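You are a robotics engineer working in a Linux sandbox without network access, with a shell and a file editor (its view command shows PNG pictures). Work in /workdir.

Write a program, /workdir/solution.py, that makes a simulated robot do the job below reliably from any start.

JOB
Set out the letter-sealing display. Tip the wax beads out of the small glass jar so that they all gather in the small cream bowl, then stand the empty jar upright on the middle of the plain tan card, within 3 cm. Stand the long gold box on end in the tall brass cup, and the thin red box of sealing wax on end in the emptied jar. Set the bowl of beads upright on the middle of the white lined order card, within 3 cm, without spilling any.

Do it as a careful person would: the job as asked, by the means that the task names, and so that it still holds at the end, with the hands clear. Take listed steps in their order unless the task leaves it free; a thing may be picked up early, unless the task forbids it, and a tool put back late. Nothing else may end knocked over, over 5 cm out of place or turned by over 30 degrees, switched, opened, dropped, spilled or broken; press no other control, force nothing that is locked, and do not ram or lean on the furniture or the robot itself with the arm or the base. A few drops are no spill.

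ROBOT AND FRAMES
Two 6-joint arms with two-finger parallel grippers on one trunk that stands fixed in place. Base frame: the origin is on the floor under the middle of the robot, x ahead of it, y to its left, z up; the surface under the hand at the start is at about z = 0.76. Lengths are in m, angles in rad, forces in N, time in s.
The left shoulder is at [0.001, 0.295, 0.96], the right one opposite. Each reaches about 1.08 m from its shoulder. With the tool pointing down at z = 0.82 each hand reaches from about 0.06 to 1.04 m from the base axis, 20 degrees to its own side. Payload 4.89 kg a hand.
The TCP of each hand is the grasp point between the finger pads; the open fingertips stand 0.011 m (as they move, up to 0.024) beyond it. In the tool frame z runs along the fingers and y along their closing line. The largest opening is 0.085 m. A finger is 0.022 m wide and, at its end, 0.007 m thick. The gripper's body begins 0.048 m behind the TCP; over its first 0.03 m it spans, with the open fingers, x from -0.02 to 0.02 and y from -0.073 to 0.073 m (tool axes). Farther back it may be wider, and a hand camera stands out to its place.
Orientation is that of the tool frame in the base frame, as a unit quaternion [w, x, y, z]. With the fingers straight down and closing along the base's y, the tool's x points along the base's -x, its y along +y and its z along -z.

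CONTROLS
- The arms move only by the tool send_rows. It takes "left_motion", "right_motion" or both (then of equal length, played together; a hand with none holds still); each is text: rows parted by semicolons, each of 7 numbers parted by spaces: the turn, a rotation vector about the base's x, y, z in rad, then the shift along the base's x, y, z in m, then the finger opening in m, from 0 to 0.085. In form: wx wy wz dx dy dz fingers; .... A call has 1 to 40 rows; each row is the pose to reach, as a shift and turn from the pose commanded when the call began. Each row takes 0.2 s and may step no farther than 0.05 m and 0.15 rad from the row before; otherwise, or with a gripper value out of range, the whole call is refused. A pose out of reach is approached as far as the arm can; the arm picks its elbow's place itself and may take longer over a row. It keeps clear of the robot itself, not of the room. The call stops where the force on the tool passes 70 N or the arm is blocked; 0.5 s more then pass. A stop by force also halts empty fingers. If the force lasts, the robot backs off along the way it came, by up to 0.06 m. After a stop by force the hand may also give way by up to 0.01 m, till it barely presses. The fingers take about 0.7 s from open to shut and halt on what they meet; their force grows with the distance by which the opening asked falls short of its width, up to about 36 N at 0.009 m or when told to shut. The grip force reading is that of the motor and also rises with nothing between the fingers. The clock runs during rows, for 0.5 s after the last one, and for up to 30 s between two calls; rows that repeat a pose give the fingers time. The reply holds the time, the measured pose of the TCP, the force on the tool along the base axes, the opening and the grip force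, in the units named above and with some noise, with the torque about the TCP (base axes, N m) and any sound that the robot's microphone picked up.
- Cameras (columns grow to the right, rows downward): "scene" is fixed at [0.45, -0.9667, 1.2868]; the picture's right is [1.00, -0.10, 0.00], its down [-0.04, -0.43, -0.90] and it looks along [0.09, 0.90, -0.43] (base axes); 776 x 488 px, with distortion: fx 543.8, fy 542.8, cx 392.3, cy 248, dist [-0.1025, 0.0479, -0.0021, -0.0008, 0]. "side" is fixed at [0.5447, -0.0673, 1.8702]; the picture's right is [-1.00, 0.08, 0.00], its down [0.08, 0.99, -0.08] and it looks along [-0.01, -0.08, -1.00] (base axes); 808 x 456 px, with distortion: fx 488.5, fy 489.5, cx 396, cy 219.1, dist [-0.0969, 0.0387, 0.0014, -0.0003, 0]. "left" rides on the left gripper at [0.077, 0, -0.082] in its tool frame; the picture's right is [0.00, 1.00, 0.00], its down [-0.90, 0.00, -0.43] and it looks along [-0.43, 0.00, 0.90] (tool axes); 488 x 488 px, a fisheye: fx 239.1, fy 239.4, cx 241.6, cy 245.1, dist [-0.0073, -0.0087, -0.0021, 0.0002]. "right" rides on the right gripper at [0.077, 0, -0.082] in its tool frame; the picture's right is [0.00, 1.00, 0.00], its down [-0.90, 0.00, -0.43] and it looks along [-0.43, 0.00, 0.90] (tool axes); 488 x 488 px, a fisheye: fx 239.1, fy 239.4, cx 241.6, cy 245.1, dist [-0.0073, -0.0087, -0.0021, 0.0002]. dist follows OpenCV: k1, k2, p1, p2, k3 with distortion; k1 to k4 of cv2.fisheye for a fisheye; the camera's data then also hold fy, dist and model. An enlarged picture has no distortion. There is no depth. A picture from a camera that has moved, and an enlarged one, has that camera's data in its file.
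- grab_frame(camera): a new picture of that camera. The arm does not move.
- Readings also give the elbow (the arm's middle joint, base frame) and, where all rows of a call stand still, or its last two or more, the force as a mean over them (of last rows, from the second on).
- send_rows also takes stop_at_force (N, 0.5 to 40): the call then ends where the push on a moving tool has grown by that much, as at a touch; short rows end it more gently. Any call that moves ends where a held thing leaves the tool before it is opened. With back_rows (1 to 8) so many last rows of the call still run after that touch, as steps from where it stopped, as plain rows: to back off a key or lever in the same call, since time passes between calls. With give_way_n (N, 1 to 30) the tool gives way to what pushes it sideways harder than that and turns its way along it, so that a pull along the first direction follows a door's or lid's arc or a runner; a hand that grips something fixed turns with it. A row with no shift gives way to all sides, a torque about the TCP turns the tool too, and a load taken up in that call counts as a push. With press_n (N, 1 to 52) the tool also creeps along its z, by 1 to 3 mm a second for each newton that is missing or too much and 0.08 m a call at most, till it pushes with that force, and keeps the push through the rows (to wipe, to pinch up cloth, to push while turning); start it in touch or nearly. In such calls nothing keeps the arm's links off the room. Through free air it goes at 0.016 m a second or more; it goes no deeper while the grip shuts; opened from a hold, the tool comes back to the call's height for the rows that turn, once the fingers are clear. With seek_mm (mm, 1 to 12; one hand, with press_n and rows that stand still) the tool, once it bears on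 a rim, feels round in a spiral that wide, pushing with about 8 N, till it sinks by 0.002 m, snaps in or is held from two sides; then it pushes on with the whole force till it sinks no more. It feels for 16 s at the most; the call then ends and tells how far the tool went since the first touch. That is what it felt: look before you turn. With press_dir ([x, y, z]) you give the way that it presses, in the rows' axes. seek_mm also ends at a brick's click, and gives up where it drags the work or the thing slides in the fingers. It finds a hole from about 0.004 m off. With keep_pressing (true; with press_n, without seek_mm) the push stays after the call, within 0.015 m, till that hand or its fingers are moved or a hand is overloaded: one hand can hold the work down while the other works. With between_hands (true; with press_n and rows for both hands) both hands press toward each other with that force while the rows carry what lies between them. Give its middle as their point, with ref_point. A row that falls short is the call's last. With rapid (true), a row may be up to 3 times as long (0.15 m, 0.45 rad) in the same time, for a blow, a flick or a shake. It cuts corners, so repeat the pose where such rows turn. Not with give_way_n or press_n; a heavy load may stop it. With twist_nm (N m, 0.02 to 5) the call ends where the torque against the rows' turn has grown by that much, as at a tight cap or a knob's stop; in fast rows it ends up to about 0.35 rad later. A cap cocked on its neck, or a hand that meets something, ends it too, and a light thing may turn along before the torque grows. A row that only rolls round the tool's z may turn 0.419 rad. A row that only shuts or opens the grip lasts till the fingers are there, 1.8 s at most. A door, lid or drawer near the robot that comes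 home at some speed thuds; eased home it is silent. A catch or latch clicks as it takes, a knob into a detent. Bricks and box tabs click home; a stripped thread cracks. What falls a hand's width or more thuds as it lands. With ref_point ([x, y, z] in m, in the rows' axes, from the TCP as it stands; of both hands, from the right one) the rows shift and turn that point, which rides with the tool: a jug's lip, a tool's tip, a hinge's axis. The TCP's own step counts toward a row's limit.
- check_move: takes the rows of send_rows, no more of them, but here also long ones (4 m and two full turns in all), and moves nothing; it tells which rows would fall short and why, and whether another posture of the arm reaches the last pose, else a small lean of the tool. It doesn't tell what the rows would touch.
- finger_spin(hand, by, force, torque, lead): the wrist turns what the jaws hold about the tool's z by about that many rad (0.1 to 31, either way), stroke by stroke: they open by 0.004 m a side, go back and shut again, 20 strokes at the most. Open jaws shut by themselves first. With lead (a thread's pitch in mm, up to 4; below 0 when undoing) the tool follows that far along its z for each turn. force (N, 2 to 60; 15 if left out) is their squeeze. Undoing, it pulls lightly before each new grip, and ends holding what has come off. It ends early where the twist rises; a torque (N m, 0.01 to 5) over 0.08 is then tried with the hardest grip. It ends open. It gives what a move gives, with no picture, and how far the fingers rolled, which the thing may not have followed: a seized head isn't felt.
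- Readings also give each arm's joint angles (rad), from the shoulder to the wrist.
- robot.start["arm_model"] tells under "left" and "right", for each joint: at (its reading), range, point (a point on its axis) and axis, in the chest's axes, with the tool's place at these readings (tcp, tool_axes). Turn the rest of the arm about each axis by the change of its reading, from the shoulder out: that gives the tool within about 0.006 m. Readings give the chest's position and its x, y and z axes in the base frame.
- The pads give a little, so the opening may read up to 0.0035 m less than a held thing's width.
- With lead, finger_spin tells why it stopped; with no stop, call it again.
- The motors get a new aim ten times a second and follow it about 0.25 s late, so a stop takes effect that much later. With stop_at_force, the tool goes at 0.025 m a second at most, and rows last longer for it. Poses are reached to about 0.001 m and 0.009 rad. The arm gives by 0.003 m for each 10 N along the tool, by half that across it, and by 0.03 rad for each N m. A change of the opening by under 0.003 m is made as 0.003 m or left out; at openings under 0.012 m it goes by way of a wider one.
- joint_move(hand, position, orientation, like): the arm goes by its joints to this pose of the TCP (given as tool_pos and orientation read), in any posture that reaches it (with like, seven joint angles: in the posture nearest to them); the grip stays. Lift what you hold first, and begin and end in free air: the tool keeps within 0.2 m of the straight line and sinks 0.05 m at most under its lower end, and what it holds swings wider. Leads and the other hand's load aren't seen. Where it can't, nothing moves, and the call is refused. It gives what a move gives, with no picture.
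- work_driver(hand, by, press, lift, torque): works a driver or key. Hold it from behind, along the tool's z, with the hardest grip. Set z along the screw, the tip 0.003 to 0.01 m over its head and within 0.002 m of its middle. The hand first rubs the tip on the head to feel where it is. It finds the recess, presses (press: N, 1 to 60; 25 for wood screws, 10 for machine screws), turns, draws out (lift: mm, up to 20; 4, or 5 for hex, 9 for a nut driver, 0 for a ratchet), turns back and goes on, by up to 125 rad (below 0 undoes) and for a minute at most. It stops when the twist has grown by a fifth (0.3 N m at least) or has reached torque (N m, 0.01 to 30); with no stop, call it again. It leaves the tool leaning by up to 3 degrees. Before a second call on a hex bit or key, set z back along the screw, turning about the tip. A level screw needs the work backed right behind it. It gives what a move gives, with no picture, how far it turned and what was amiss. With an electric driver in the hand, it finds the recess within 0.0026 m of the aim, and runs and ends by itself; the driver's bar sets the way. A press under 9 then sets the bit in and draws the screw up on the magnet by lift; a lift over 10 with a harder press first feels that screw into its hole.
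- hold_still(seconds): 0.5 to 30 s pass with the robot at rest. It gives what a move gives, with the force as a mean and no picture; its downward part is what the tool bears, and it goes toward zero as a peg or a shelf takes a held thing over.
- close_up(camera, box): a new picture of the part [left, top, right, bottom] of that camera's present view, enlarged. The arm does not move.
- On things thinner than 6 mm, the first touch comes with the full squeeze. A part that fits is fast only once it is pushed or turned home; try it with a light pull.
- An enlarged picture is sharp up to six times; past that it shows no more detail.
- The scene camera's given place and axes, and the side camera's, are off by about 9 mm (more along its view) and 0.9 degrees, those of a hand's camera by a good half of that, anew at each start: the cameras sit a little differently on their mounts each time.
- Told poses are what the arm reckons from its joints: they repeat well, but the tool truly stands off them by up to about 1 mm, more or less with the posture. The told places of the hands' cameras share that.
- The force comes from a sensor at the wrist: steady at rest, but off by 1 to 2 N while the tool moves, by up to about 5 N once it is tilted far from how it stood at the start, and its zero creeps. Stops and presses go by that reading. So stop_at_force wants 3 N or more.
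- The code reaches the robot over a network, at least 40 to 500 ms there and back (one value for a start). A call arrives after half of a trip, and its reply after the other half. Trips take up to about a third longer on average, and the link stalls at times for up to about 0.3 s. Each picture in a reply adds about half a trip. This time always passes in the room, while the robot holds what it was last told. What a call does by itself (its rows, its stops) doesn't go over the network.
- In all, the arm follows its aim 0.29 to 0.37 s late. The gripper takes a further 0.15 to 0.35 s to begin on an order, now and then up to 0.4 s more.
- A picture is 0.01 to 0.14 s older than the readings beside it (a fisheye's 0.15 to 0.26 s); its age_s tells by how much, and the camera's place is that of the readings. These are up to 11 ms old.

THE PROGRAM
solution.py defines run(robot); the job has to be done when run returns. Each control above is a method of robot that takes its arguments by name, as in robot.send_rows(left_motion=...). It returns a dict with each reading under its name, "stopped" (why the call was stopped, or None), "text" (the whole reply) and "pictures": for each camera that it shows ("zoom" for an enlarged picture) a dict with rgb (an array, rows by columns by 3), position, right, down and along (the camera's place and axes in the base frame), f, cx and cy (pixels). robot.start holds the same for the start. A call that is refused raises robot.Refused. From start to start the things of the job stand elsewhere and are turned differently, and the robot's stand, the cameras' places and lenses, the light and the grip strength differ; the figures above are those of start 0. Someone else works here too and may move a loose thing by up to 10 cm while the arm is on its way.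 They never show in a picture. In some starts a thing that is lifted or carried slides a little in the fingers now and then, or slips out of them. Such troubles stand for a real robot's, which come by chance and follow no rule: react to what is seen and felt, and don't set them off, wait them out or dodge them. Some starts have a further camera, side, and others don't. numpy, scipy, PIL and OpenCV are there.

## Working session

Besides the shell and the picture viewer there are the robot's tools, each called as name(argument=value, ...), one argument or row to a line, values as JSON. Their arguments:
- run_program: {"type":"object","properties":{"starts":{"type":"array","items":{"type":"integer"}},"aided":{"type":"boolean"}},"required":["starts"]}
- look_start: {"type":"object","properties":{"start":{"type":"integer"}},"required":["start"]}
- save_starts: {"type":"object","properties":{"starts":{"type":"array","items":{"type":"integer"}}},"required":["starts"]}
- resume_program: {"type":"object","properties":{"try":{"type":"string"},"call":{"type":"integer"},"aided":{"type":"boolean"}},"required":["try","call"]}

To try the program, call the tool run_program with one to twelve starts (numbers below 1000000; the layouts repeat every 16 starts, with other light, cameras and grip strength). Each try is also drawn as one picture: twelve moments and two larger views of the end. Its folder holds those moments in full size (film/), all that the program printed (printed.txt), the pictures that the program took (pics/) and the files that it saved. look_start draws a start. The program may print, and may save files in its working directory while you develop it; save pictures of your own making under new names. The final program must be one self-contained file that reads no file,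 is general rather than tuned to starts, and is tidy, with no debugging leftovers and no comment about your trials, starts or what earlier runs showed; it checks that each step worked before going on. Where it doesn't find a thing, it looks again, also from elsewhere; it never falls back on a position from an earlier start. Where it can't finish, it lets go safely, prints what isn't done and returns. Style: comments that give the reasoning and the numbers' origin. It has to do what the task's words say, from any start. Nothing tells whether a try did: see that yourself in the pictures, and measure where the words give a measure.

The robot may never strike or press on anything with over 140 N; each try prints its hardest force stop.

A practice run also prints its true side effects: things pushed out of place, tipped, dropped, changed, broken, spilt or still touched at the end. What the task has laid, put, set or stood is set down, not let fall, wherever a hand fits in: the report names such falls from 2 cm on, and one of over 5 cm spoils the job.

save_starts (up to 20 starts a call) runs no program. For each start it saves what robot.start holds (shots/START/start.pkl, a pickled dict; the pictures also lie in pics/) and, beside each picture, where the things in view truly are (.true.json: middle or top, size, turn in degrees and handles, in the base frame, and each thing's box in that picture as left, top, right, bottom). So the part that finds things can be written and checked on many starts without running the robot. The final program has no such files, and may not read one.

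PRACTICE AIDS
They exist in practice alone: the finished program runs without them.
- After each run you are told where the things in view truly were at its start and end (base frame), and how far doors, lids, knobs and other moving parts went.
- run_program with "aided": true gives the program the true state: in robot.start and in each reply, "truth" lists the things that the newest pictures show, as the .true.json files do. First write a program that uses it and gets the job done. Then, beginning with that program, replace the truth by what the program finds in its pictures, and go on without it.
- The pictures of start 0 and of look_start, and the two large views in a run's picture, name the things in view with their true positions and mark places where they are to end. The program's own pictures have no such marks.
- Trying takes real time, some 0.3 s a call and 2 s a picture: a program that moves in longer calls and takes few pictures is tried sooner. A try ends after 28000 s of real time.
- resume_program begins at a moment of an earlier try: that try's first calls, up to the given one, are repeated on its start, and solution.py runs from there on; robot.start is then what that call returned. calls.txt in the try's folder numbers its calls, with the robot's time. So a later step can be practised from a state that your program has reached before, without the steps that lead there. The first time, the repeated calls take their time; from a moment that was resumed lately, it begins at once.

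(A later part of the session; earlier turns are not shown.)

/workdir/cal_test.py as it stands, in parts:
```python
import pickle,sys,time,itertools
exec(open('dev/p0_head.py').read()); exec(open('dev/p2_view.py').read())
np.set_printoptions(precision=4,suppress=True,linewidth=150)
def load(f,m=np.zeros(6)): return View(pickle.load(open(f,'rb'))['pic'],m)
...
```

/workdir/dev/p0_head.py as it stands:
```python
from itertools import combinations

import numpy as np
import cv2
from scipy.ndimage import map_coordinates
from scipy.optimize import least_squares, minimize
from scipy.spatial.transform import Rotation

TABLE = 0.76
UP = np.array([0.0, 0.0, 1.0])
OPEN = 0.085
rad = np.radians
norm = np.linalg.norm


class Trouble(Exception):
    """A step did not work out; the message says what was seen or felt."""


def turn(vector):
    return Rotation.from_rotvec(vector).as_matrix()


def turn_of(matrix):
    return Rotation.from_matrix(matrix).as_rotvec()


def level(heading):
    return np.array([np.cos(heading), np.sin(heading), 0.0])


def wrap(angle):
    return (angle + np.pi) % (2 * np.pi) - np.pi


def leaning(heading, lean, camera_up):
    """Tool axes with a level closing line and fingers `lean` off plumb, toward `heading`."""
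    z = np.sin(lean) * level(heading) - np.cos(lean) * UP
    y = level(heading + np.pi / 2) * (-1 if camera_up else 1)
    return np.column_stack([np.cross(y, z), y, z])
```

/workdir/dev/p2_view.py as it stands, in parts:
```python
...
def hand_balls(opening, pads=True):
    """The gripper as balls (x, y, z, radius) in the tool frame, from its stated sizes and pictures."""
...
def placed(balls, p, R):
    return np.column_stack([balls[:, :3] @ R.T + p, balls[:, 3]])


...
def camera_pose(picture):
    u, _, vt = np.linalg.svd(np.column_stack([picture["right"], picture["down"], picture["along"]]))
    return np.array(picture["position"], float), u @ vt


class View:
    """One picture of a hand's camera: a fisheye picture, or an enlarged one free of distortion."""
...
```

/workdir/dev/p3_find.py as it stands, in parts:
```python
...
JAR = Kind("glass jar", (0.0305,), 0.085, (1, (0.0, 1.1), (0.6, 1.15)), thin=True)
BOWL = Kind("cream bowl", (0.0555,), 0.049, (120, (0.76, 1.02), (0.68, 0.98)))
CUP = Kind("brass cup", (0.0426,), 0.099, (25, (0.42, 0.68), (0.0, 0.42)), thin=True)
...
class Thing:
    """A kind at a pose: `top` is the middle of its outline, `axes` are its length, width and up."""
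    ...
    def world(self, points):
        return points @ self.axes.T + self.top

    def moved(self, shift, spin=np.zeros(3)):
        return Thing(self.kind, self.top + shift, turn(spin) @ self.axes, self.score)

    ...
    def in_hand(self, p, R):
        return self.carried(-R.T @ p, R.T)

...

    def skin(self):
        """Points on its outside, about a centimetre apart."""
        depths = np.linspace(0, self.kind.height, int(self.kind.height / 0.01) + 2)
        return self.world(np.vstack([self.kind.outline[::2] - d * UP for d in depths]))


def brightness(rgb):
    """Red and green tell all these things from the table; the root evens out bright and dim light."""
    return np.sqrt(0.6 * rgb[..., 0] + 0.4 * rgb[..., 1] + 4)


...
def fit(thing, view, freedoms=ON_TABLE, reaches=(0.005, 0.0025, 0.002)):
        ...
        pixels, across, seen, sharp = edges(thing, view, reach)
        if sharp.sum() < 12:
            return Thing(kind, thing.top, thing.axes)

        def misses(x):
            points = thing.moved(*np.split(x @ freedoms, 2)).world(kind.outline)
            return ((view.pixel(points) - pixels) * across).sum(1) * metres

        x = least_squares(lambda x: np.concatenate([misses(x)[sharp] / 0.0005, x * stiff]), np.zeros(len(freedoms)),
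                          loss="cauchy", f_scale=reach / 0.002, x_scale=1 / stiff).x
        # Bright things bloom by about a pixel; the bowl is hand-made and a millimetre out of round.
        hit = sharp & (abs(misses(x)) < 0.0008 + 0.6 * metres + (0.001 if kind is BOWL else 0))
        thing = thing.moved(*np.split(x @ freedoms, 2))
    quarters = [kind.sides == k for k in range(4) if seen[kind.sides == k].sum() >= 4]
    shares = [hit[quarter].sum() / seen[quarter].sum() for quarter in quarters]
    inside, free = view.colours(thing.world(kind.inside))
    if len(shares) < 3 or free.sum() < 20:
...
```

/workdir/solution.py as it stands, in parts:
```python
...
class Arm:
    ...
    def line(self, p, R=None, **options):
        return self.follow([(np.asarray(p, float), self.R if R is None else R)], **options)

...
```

View /workdir/v/b.png

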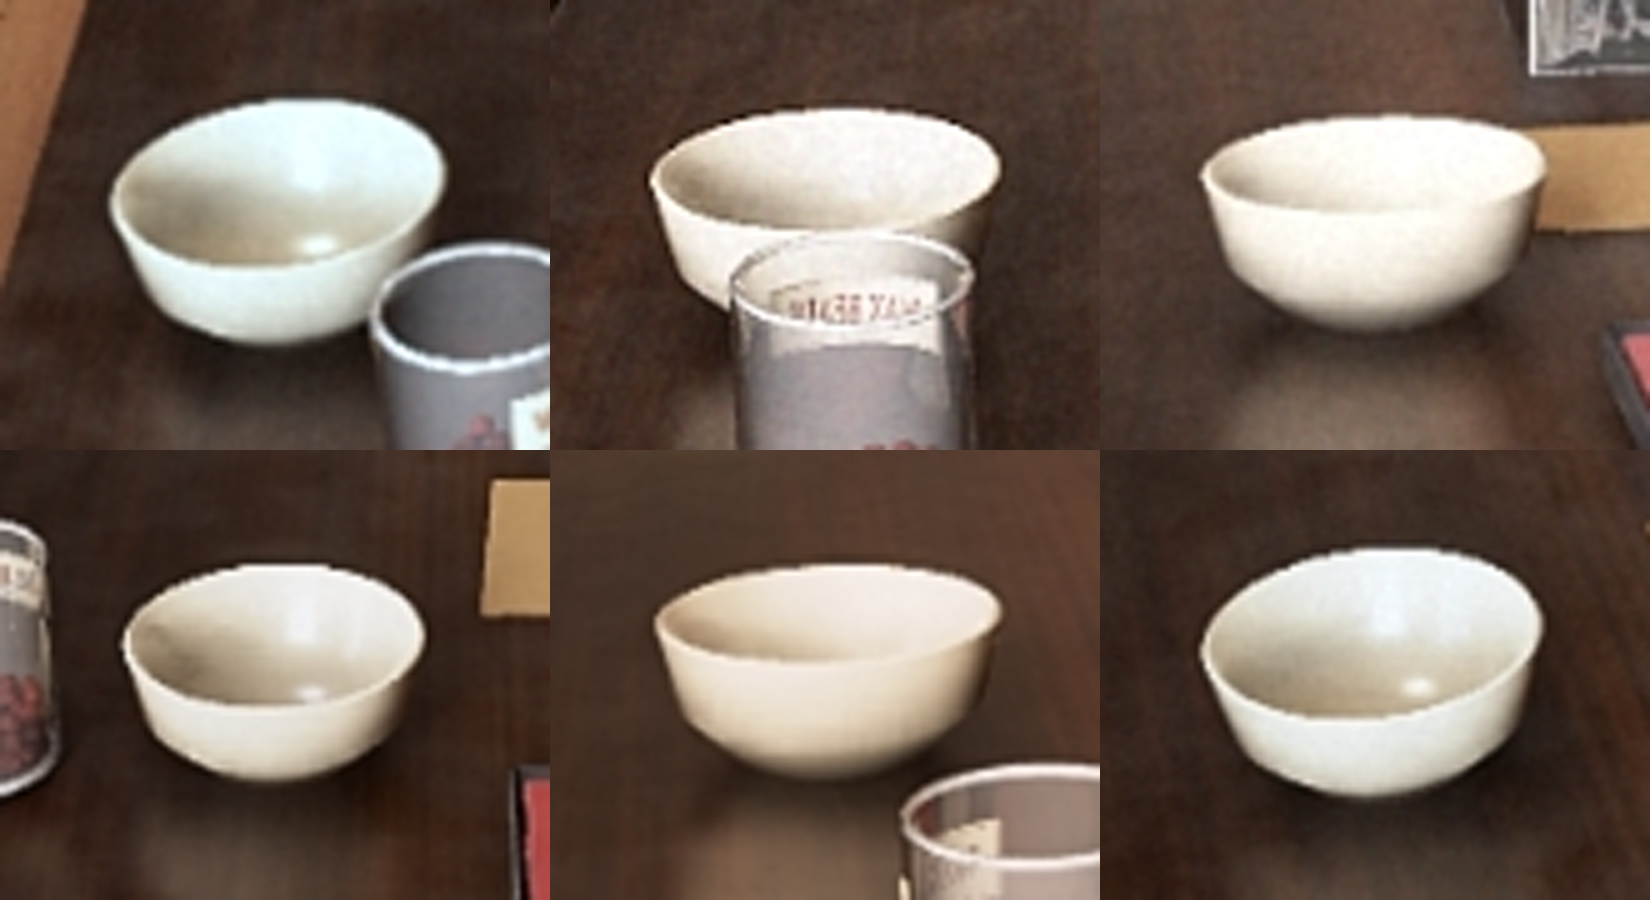

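```bash
cd /workdir && python - <<'E'
import re
s=open('dev/p0_head.py').read()
s=s.replace("from scipy.ndimage import map_coordinates\n","").replace("least_squares, minimize","least_squares").replace("from scipy.spatial.transform","from scipy.spatial import cKDTree\nfrom scipy.spatial.transform")
open('dev/p0_head.py','w').write(s)
E
cat > dev/p1_arm.py <<'E'


# ---------------------------------------------------------------- one arm

class Arm:
    """Kinematics, motion and camera of one arm. The left arm is the mirror image of the right one."""

    def __init__(self, robot, side):
        self.robot, self.side = robot, side
        self.mirror = np.array([1.0, 1.0 if side == "right" else -1.0, 1.0])
        model = robot.start["arm_model"][side]
        point, axis = np.array(model["point"]), np.array(model["axis"])
        across = lambda v: norm(v - (v @ axis[1]) * axis[1])
        self.base = (point[0] + robot.start["chest position"]) * self.mirror
        self.upper, self.fore = across(point[3] - point[1]), across(point[4] - point[3])
        self.offset = abs((point[5] - point[0]) @ axis[1])
        self.wrist = abs((point[6] - point[5]) @ axis[5])
        self.hand = abs((model["tcp"] - point[5]) @ axis[6])
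        self.limits = np.delete(np.array(model["range"]), 2, 0)
        self.reply = robot.start
        self.p, self.R = self.measured()
        self.opening = min(OPEN, self.width)
        eye, axes = camera_pose(robot.start["pictures"][side])
        self.camera, self.mount = (self.R.T @ (eye - self.p), self.R.T @ axes), np.zeros(6)
        self.load = None  # what the fingers hold, as a Thing in the tool frame

    def read(self, name):
        return np.array(self.reply[f"{self.side}_{name}"])

    @property
    def width(self):
        return float(self.read("width"))

    @property
    def pose(self):
        return self.p, self.R

    def measured(self):
        return self.read("tool_pos"), Rotation.from_quat(np.roll(self.read("orientation"), -1)).as_matrix()

    def solve(self, p, R):
        """Joint angles (elbow up, wrist as at the start) and the links as balls; None out of reach."""
        x, z = R[:, 0] * self.mirror, R[:, 2] * self.mirror
        w = p * self.mirror - self.hand * z - self.base
        out = np.hypot(w[0], w[1])
        if out < self.offset + 0.02:
            return None
        pan = np.arctan2(w[1], w[0]) - np.arcsin(self.offset / out)
        u, n = level(pan), level(pan + np.pi / 2)
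        e = cross(z, n)
        e /= norm(e) + 1e-12
        v = w - self.wrist * e
        bend = ((v @ u) ** 2 + v[2] ** 2 - self.upper ** 2 - self.fore ** 2) / (2 * self.upper * self.fore)
        if abs(bend) > 1:
            return None
        elbow = np.arccos(bend)
        lift = np.arctan2(v @ u, v[2]) - np.arctan2(self.fore * np.sin(elbow), self.upper + self.fore * bend)
        q = np.array([pan, lift, elbow, lift + elbow - np.arctan2(-e[2], e @ u),
                      np.arccos(min(max(z @ n, -1), 1)), np.arctan2(x @ cross(e, z), -x @ e)])
        joints = np.array([UP, self.offset * n, self.upper * (np.sin(lift) * u + np.cos(lift) * UP), v, w])
        return q, np.column_stack([(LINKS[:, :5] @ joints + self.base) * self.mirror, LINKS[:, 5]])

    def axes_at(self, q):
        """The tool's axes at these joint angles."""
        u, n = level(q[0]), level(q[0] + np.pi / 2)
        pitch = q[1] + q[2] - q[3]
        e = np.cos(pitch) * u - np.sin(pitch) * UP
        z = np.sin(q[4]) * cross(n, e) + np.cos(q[4]) * n
        x = (np.sin(q[5]) * cross(e, z) - np.cos(q[5]) * e) * self.mirror
        z = z * self.mirror
        return np.column_stack([x, cross(z, x), z])

    def slack(self, q):
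        """Least angle left before a joint's limit, a stretched elbow or a flat wrist, over rows of angles."""
        return min(np.min(q - self.limits[:, 0]), np.min(self.limits[:, 1] - q), np.min(q[:, 2]) - 0.2,
                   np.pi / 2 - np.max(abs(q[:, 4] - np.pi / 2)) - 0.25)

    def play(self, poses, **options):
        """Send poses as rows; returns why the robot stopped, or None."""
        for first in range(0, len(poses), 40):
            part = poses[first:first + 40]
            rows = [[*turn_of(R @ self.R.T), *(p - self.p), self.opening] for p, R in part]
            text = ";".join(" ".join(f"{v:.5f}" for v in row) for row in rows)
            self.reply = self.robot.send_rows(**{self.side + "_motion": text}, **options)
            self.p, self.R = part[-1]
            p, R = self.measured()
            astray = norm(p - self.p) > 0.006 or norm(turn_of(R @ self.R.T)) > 0.04
            if self.reply["stopped"] or astray:
                self.p, self.R = p, R
                return self.reply["stopped"] or "the arm fell short"
        return None

    def follow(self, path, speed=0.2, spin=0.6, **options):
        """Follow a fine list of poses at up to `speed` m/s and `spin` rad/s, easing in and out."""
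        path = [self.pose] + list(path)
        legs = [max(norm(b[0] - a[0]) / speed, norm(turn_of(b[1] @ a[1].T)) / spin, 1e-6)
                for a, b in zip(path, path[1:])]
        clock = np.concatenate([[0], np.cumsum(legs)])
        count = int(np.ceil(clock[-1] / 0.2)) + (2 if clock[-1] > 0.3 else 0)
        index = np.arange(count)
        pace = np.minimum(np.minimum(index + 1, count - index), 3).astype(float)
        poses = []
        for t in np.cumsum(pace) / pace.sum() * clock[-1]:
            k = min(np.searchsorted(clock, t) - 1, len(legs) - 1)
            (p0, R0), (p1, R1), s = path[k], path[k + 1], (t - clock[k]) / legs[k]
            poses.append((p0 + s * (p1 - p0), turn(s * turn_of(R1 @ R0.T)) @ R0))
        return self.play(poses, **options)

    def go(self, path, **options):
        """Follow a path on which nothing should be met."""
        stopped = self.follow(path, **options)
        if stopped:
            raise Trouble(f"the {self.side} arm stopped: {stopped}")

    def fingers(self, opening):
        self.opening = float(np.clip(opening, 0, OPEN))
        self.play([self.pose] * 2)
        return self.width

    def look(self, past_load=True):
        """A picture at rest: the arm lags by 0.4 s and a fisheye picture by up to 0.3 s more."""
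        self.reply = self.robot.hold_still(seconds=0.5)
        picture = self.robot.grab_frame(camera=self.side)["pictures"][self.side]
        hidden = self.load.balls(0.01, 0.007) if self.load and past_load else NO_BALLS
        return View(picture, self.camera, self.mount, min(self.width, OPEN), hidden)


# The links as balls. A row weighs five vectors (up, the shoulder's side offset, the elbow, and the two
# wrist joints) and ends with a radius: the stand and upper arm (7 rows), the forearm (4), the wrist (3).
LINKS = np.array([(-0.1, 0, 0, 0, 0, 0.075), (0, 0, 0, 0, 0, 0.075)]
                 + [(0, 1, s, 0, 0, 0.068) for s in np.linspace(0, 1, 5)]
                 + [(0, -s, 1 - s, s, 0, 0.05) for s in (0, 0.25, 0.5, 0.75)]
                 + [(0, -1, 0, 1, 0, 0.062), (0, 0, 0, 1, 0, 0.062), (0, 0, 0, 0, 1, 0.062)])
E
python - <<'E'
s=open('/workdir/dev/p0_head.py').read()
s=s.replace('''def level(heading):''','''def cross(a, b):
    """For single vectors; many times quicker than numpy's."""
    return np.array([a[1] * b[2] - a[2] * b[1], a[2] * b[0] - a[0] * b[2], a[0] * b[1] - a[1] * b[0]])


def level(heading):''').replace("np.cross(y, z)","cross(y, z)")
open('/workdir/dev/p0_head.py','w').write(s)
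s=open('/workdir/dev/p3_find.py').read()
a=s.index("    def skin(self):"); b=s.index("def brightness")
s=s[:a]+'''    def tool_pose(self, load):
        """Where the tool has to be for its load to lie here."""
        R = self.axes @ load.axes.T
        return self.top - R @ load.top, R

    def balls(self, spacing, radius):
        """Balls on its outside, at most `spacing` apart."""
        kind = self.kind
        span = lambda size: np.linspace(-size / 2, size / 2, int(size / spacing) + 2)
        depths = span(kind.height) + kind.height / 2
        if kind.round:
            ring = kind.outline[::max(1, int(spacing * 15 / kind.size[0]))]
            # The bowl is close to a half ball, the other vessels are cylinders.
            shares = np.sqrt(1 - (depths / 0.056) ** 2) if kind is BOWL else np.ones(len(depths))
            points = np.vstack([ring * share - depth * UP for depth, share in zip(depths, shares)])
        else:
            points = np.stack(np.meshgrid(span(kind.size[0]), span(kind.size[1]), -depths), -1).reshape(-1, 3)
        return np.column_stack([self.world(points), np.full(len(points), radius)])

    def covers(self, points, margin):
        """Which points lie over or under its outline, or within a margin of it."""
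        own = abs((points - self.top) @ self.axes)[:, :2]
        if self.kind.round:
            return norm(own, axis=1) < self.kind.size[0] + margin
        return np.all(own < np.array(self.kind.size) / 2 + margin, axis=1)


'''+s[b:]
open('/workdir/dev/p3_find.py','w').write(s)
E
cat > dev/p4_plan.py <<'E'


# ---------------------------------------------------------------- keeping clear

def gaps(balls, others):
    """For each ball, the gap to the nearest of the others."""
    apart = norm(balls[..., :, None, :3] - others[..., None, :, :3], axis=-1)
    return (apart - others[..., None, :, 3]).min(-1) - balls[..., 3]


class Space:
    """What one arm has to keep clear of: points on the things in the room, the table and the robot."""

    def __init__(self, arm, other, points):
        self.arm, self.tree = arm, cKDTree(points)
        self.other = np.vstack([other.solve(*other.pose)[1], placed(hand_balls(OPEN, False), *other.pose)])

    def risk(self, poses, balls, smooth=False):
        """Near 0 for poses with room to spare, about 1 where it gets tight, infinite where it can't be done."""
        solved = []
        for pose in poses:
            solved.append(self.arm.solve(*pose))
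            if solved[-1] is None:
                return np.inf
        q, links = (np.array(part) for part in zip(*solved))
        slack = self.arm.slack(q)
        # A jump of a joint means that it would have to pass through its limit.
        if slack < 0 or np.max(abs(np.diff(q, axis=0)), initial=0) > (0.7 if smooth else 2.5):
            return np.inf
        hand = np.array([placed(balls, *pose) for pose in poses])
        moving = np.concatenate([hand, links[:, 7:]], axis=1)
        x, z, radius = moving[..., 0], moving[..., 2], moving[..., 3]
        gap = np.minimum(self.tree.query(moving[..., :3], distance_upper_bound=0.13)[0], z - TABLE) - radius
        # The plate that carries the arms reaches to x = 0.17 and stands 0.04 m above the table.
        gap = np.minimum(gap, np.hypot(np.maximum(x - 0.17, 0), np.maximum(z - TABLE - 0.04, 0)) - radius)
        gap = np.minimum(gap, gaps(moving, self.other) - 0.02)
        gap[:, :len(balls)] = np.minimum(gap[:, :len(balls)], gaps(hand, links[:, :11]) - 0.01)
        gap[:, -3:] = np.minimum(gap[:, -3:], gaps(links[:, -3:], links[:, :6]) - 0.01)
        #DBG
        self.last = (slack, gap.min(0))
        #END
        # The relief draws things up to 4 mm too fat. Large parts are known less well and want more room.
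        if gap.min() < -0.004:
            return np.inf
        each = np.exp(-gap.min(0) / (0.004 + 0.15 * radius[0]))
        return np.sqrt((each ** 2).sum()) + 2 * np.exp(-slack / 0.1)

    def route(self, goal, balls, upright):
        """The least roundabout of several arcs to a pose that has room all along; None if none will do.

        An upright load is only turned about the plumb line. Otherwise the wrist turns joint by joint,
        which keeps it inside its limits.
        """
        (p0, R0), (p1, R1), arm = self.arm.pose, goal, self.arm
        if arm.solve(p0, R0) is None or arm.solve(p1, R1) is None:
            return None
        q0, q1 = arm.solve(p0, R0)[0], arm.solve(p1, R1)[0]
        shares = np.linspace(0, 1, int(8 + norm(p1 - p0) / 0.025 + abs(q1 - q0).max() / 0.25))[1:]
        if upright:
            change = R1 @ R0.T
            yaw = np.arctan2(change[1, 0], change[0, 0])
            rest = turn_of(turn(-yaw * UP) @ change)
            turns = [[turn(s * angle * UP) @ turn(s * rest) @ R0 for s in shares]
                     for angle in (yaw, yaw - np.copysign(2 * np.pi, yaw))]
        else:
            turns = [[arm.axes_at(q0 + s * (q1 - q0)) for s in shares]]
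        aside = level(np.arctan2(*(p1 - p0)[1::-1]) + np.pi / 2)
        # A vessel is carried low, so it rather goes round a thing than over it.
        arcs = sorted(((8 if upright else 1) * lift + abs(side) + 0.5 * k, lift, side, k)
                      for lift in (0, 0.02, 0.04, 0.07, 0.11, 0.16) for k in range(len(turns))
                      for side in (0, -0.05, 0.05, -0.1, 0.1, -0.16, 0.16, -0.23, 0.23))
        ends = self.risk([goal], balls) + min(self.risk([arm.pose], balls), 3)
        best, least = None, np.inf
        for detour, lift, side, k in arcs:
            if detour + ends / 2 > least:
                break
            path = [(p0 + s * (p1 - p0) + side * np.sin(np.pi * s) * aside + lift * min(1, 4 * s, 4 - 4 * s) * UP, R)
                    for s, R in zip(shares, turns[k])]
            cost = detour + max(self.risk(path, balls, smooth=True), ends / 2)
            if cost < least:
                best, least = path, cost
        return best


# ---------------------------------------------------------------- ways to hold, pour and set down

HEADINGS = rad(np.arange(0, 360, 12))
FLOOR = 0.004  # thickness of the jar's and the cup's bottom


class Grip:
    """A way to hold a kind of thing, given by the tool's pose in the thing's own frame."""

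    def __init__(self, kind, spot, axes, width, opening, way_in, cost=0.0):
        self.load = Thing(kind, np.zeros(3)).in_hand(np.array(spot), axes)
        self.width, self.opening, self.cost = width, opening, cost
        self.way_in = np.array(way_in) @ axes  # stops on the way, in the tool frame

    def poses(self, thing):
        p, R = thing.tool_pose(self.load)
        return [(p + R @ stop, R) for stop in self.way_in]


def grips(kind):
    if kind is JAR:
        # From the side, so that the jar can be tipped right over in front of the hand. The TCP stays
        # 5 mm short of the axis and 33 mm under the rim, which leaves the palm 8 mm of room.
        return [Grip(kind, (-0.005, 0, -0.033), leaning(0, rad(lean), True), 0.064, OPEN,
                     [(-0.05, 0, 0.09), (-0.025, 0, 0.05), (0, 0, 0)], cost) for lean, cost in ((60, 0), (52, 0.3))]
    if kind is BOWL:
        # The bowl is wider than the jaws: pinch its wall, which leans out by 17 degrees near the rim.
        slope = turn(rad(17) * level(np.pi / 2))
        return [Grip(kind, (0.0565, 0, 0.0095), slope @ leaning(side, 0, False), 0.004, 0.02,
                     [(0.01, 0, 0.09), (0.008, 0, 0.027), (0, 0, 0)]) for side in (np.pi / 2, -np.pi / 2)]
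    # A box is taken near one end, so that the fingers stay above the vessel's rim. The fingers lean
    # toward the other end; a quarter turn later they point forward and down, which reaches farthest.
    length, width = kind.size
    depth = min(0.006, kind.height - 0.032)
    return [Grip(kind, (inset - length / 2, 0, -depth), leaning(0, rad(lean), True), width, width + spare,
                 [(0, 0, 0.1), (0, 0, 0.045), (0, 0, 0)], 40 * (0.014 - spare))
            for inset in (0.009, 0.014) for lean in (22, 29, 36, 43) for spare in (0.007, 0.014)]


def spins(thing):
    """The same thing, turned in all the ways that make no difference to it."""
    if thing.kind.round:
        return [Thing(thing.kind, thing.top, turn(heading * UP)) for heading in HEADINGS]
    return [thing.moved(0, angle * UP) for angle in (0, np.pi)]


# The pouring lip's way: tilt in degrees, distance short of the bowl's middle, height over its rim.
# The jar's flank passes 5 mm over the near rim, so the beads fall as little as they can.
POUR = np.array([(0, 0.075, 0.06), (25, 0.042, 0.05), (45, 0.024, 0.04), (60, 0.016, 0.029), (75, 0.014, 0.0165),
                 (90, 0.012, 0.006), (105, 0.012, 0.005), (125, 0.012, 0.006)])


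def pouring(load, bowl, heading, tilts):
    """Tool poses that tip the jar over the bowl, away from the hand."""
    poses = []
    for tilt in tilts:
        short, over = (np.interp(tilt, POUR[:, 0], POUR[:, k]) for k in (1, 2))
        axes = turn(heading * UP) @ turn(rad(tilt) * level(np.pi / 2))
        lip = bowl.top - short * level(heading) + over * UP
        poses.append(Thing(JAR, lip - 0.032 * axes[:, 0], axes).tool_pose(load))
    return poses


def standing(load, target, heading):
    """The tool pose at which its load stands on a card, or on end in a vessel."""
    kind = load.kind
    if kind.round:
        return Thing(kind, target.top + kind.height * UP, turn(heading * UP)).tool_pose(load)
    axes = turn(heading * UP) @ turn(np.pi / 2 * level(np.pi / 2))
    # The cup has room to stand the box 8 mm toward its far side, which lets the fingers in deeper.
    middle = target.top + (FLOOR - target.kind.height + kind.size[0] / 2) * UP
    aside = kind.height / 2 - (0.008 if target.kind is CUP else 0)
    return Thing(kind, middle + aside * axes[:, 2], axes).tool_pose(load)


def sinking(load, target, heading, width):
    """The lowest pose at which the hand stays 2 mm off a vessel's rim, and how far the load then hangs."""
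    p, R = standing(load, target, heading)
    if load.kind.round:
        return p, R, 0.0
    hand, rim = placed(hand_balls(width + 0.008), p, R), target.world(target.kind.outline)
    flat = norm(hand[:, None, :2] - rim[:, :2], axis=-1).min(1)
    over = np.sqrt(np.maximum((hand[:, 3] + 0.002) ** 2 - flat ** 2, 0))
    hang = max(0.0, np.max(np.where(over > 0, target.top[2] + over - hand[:, 2], 0)))
    return p + hang * UP, R, hang
E
```

```text
(no output)
```

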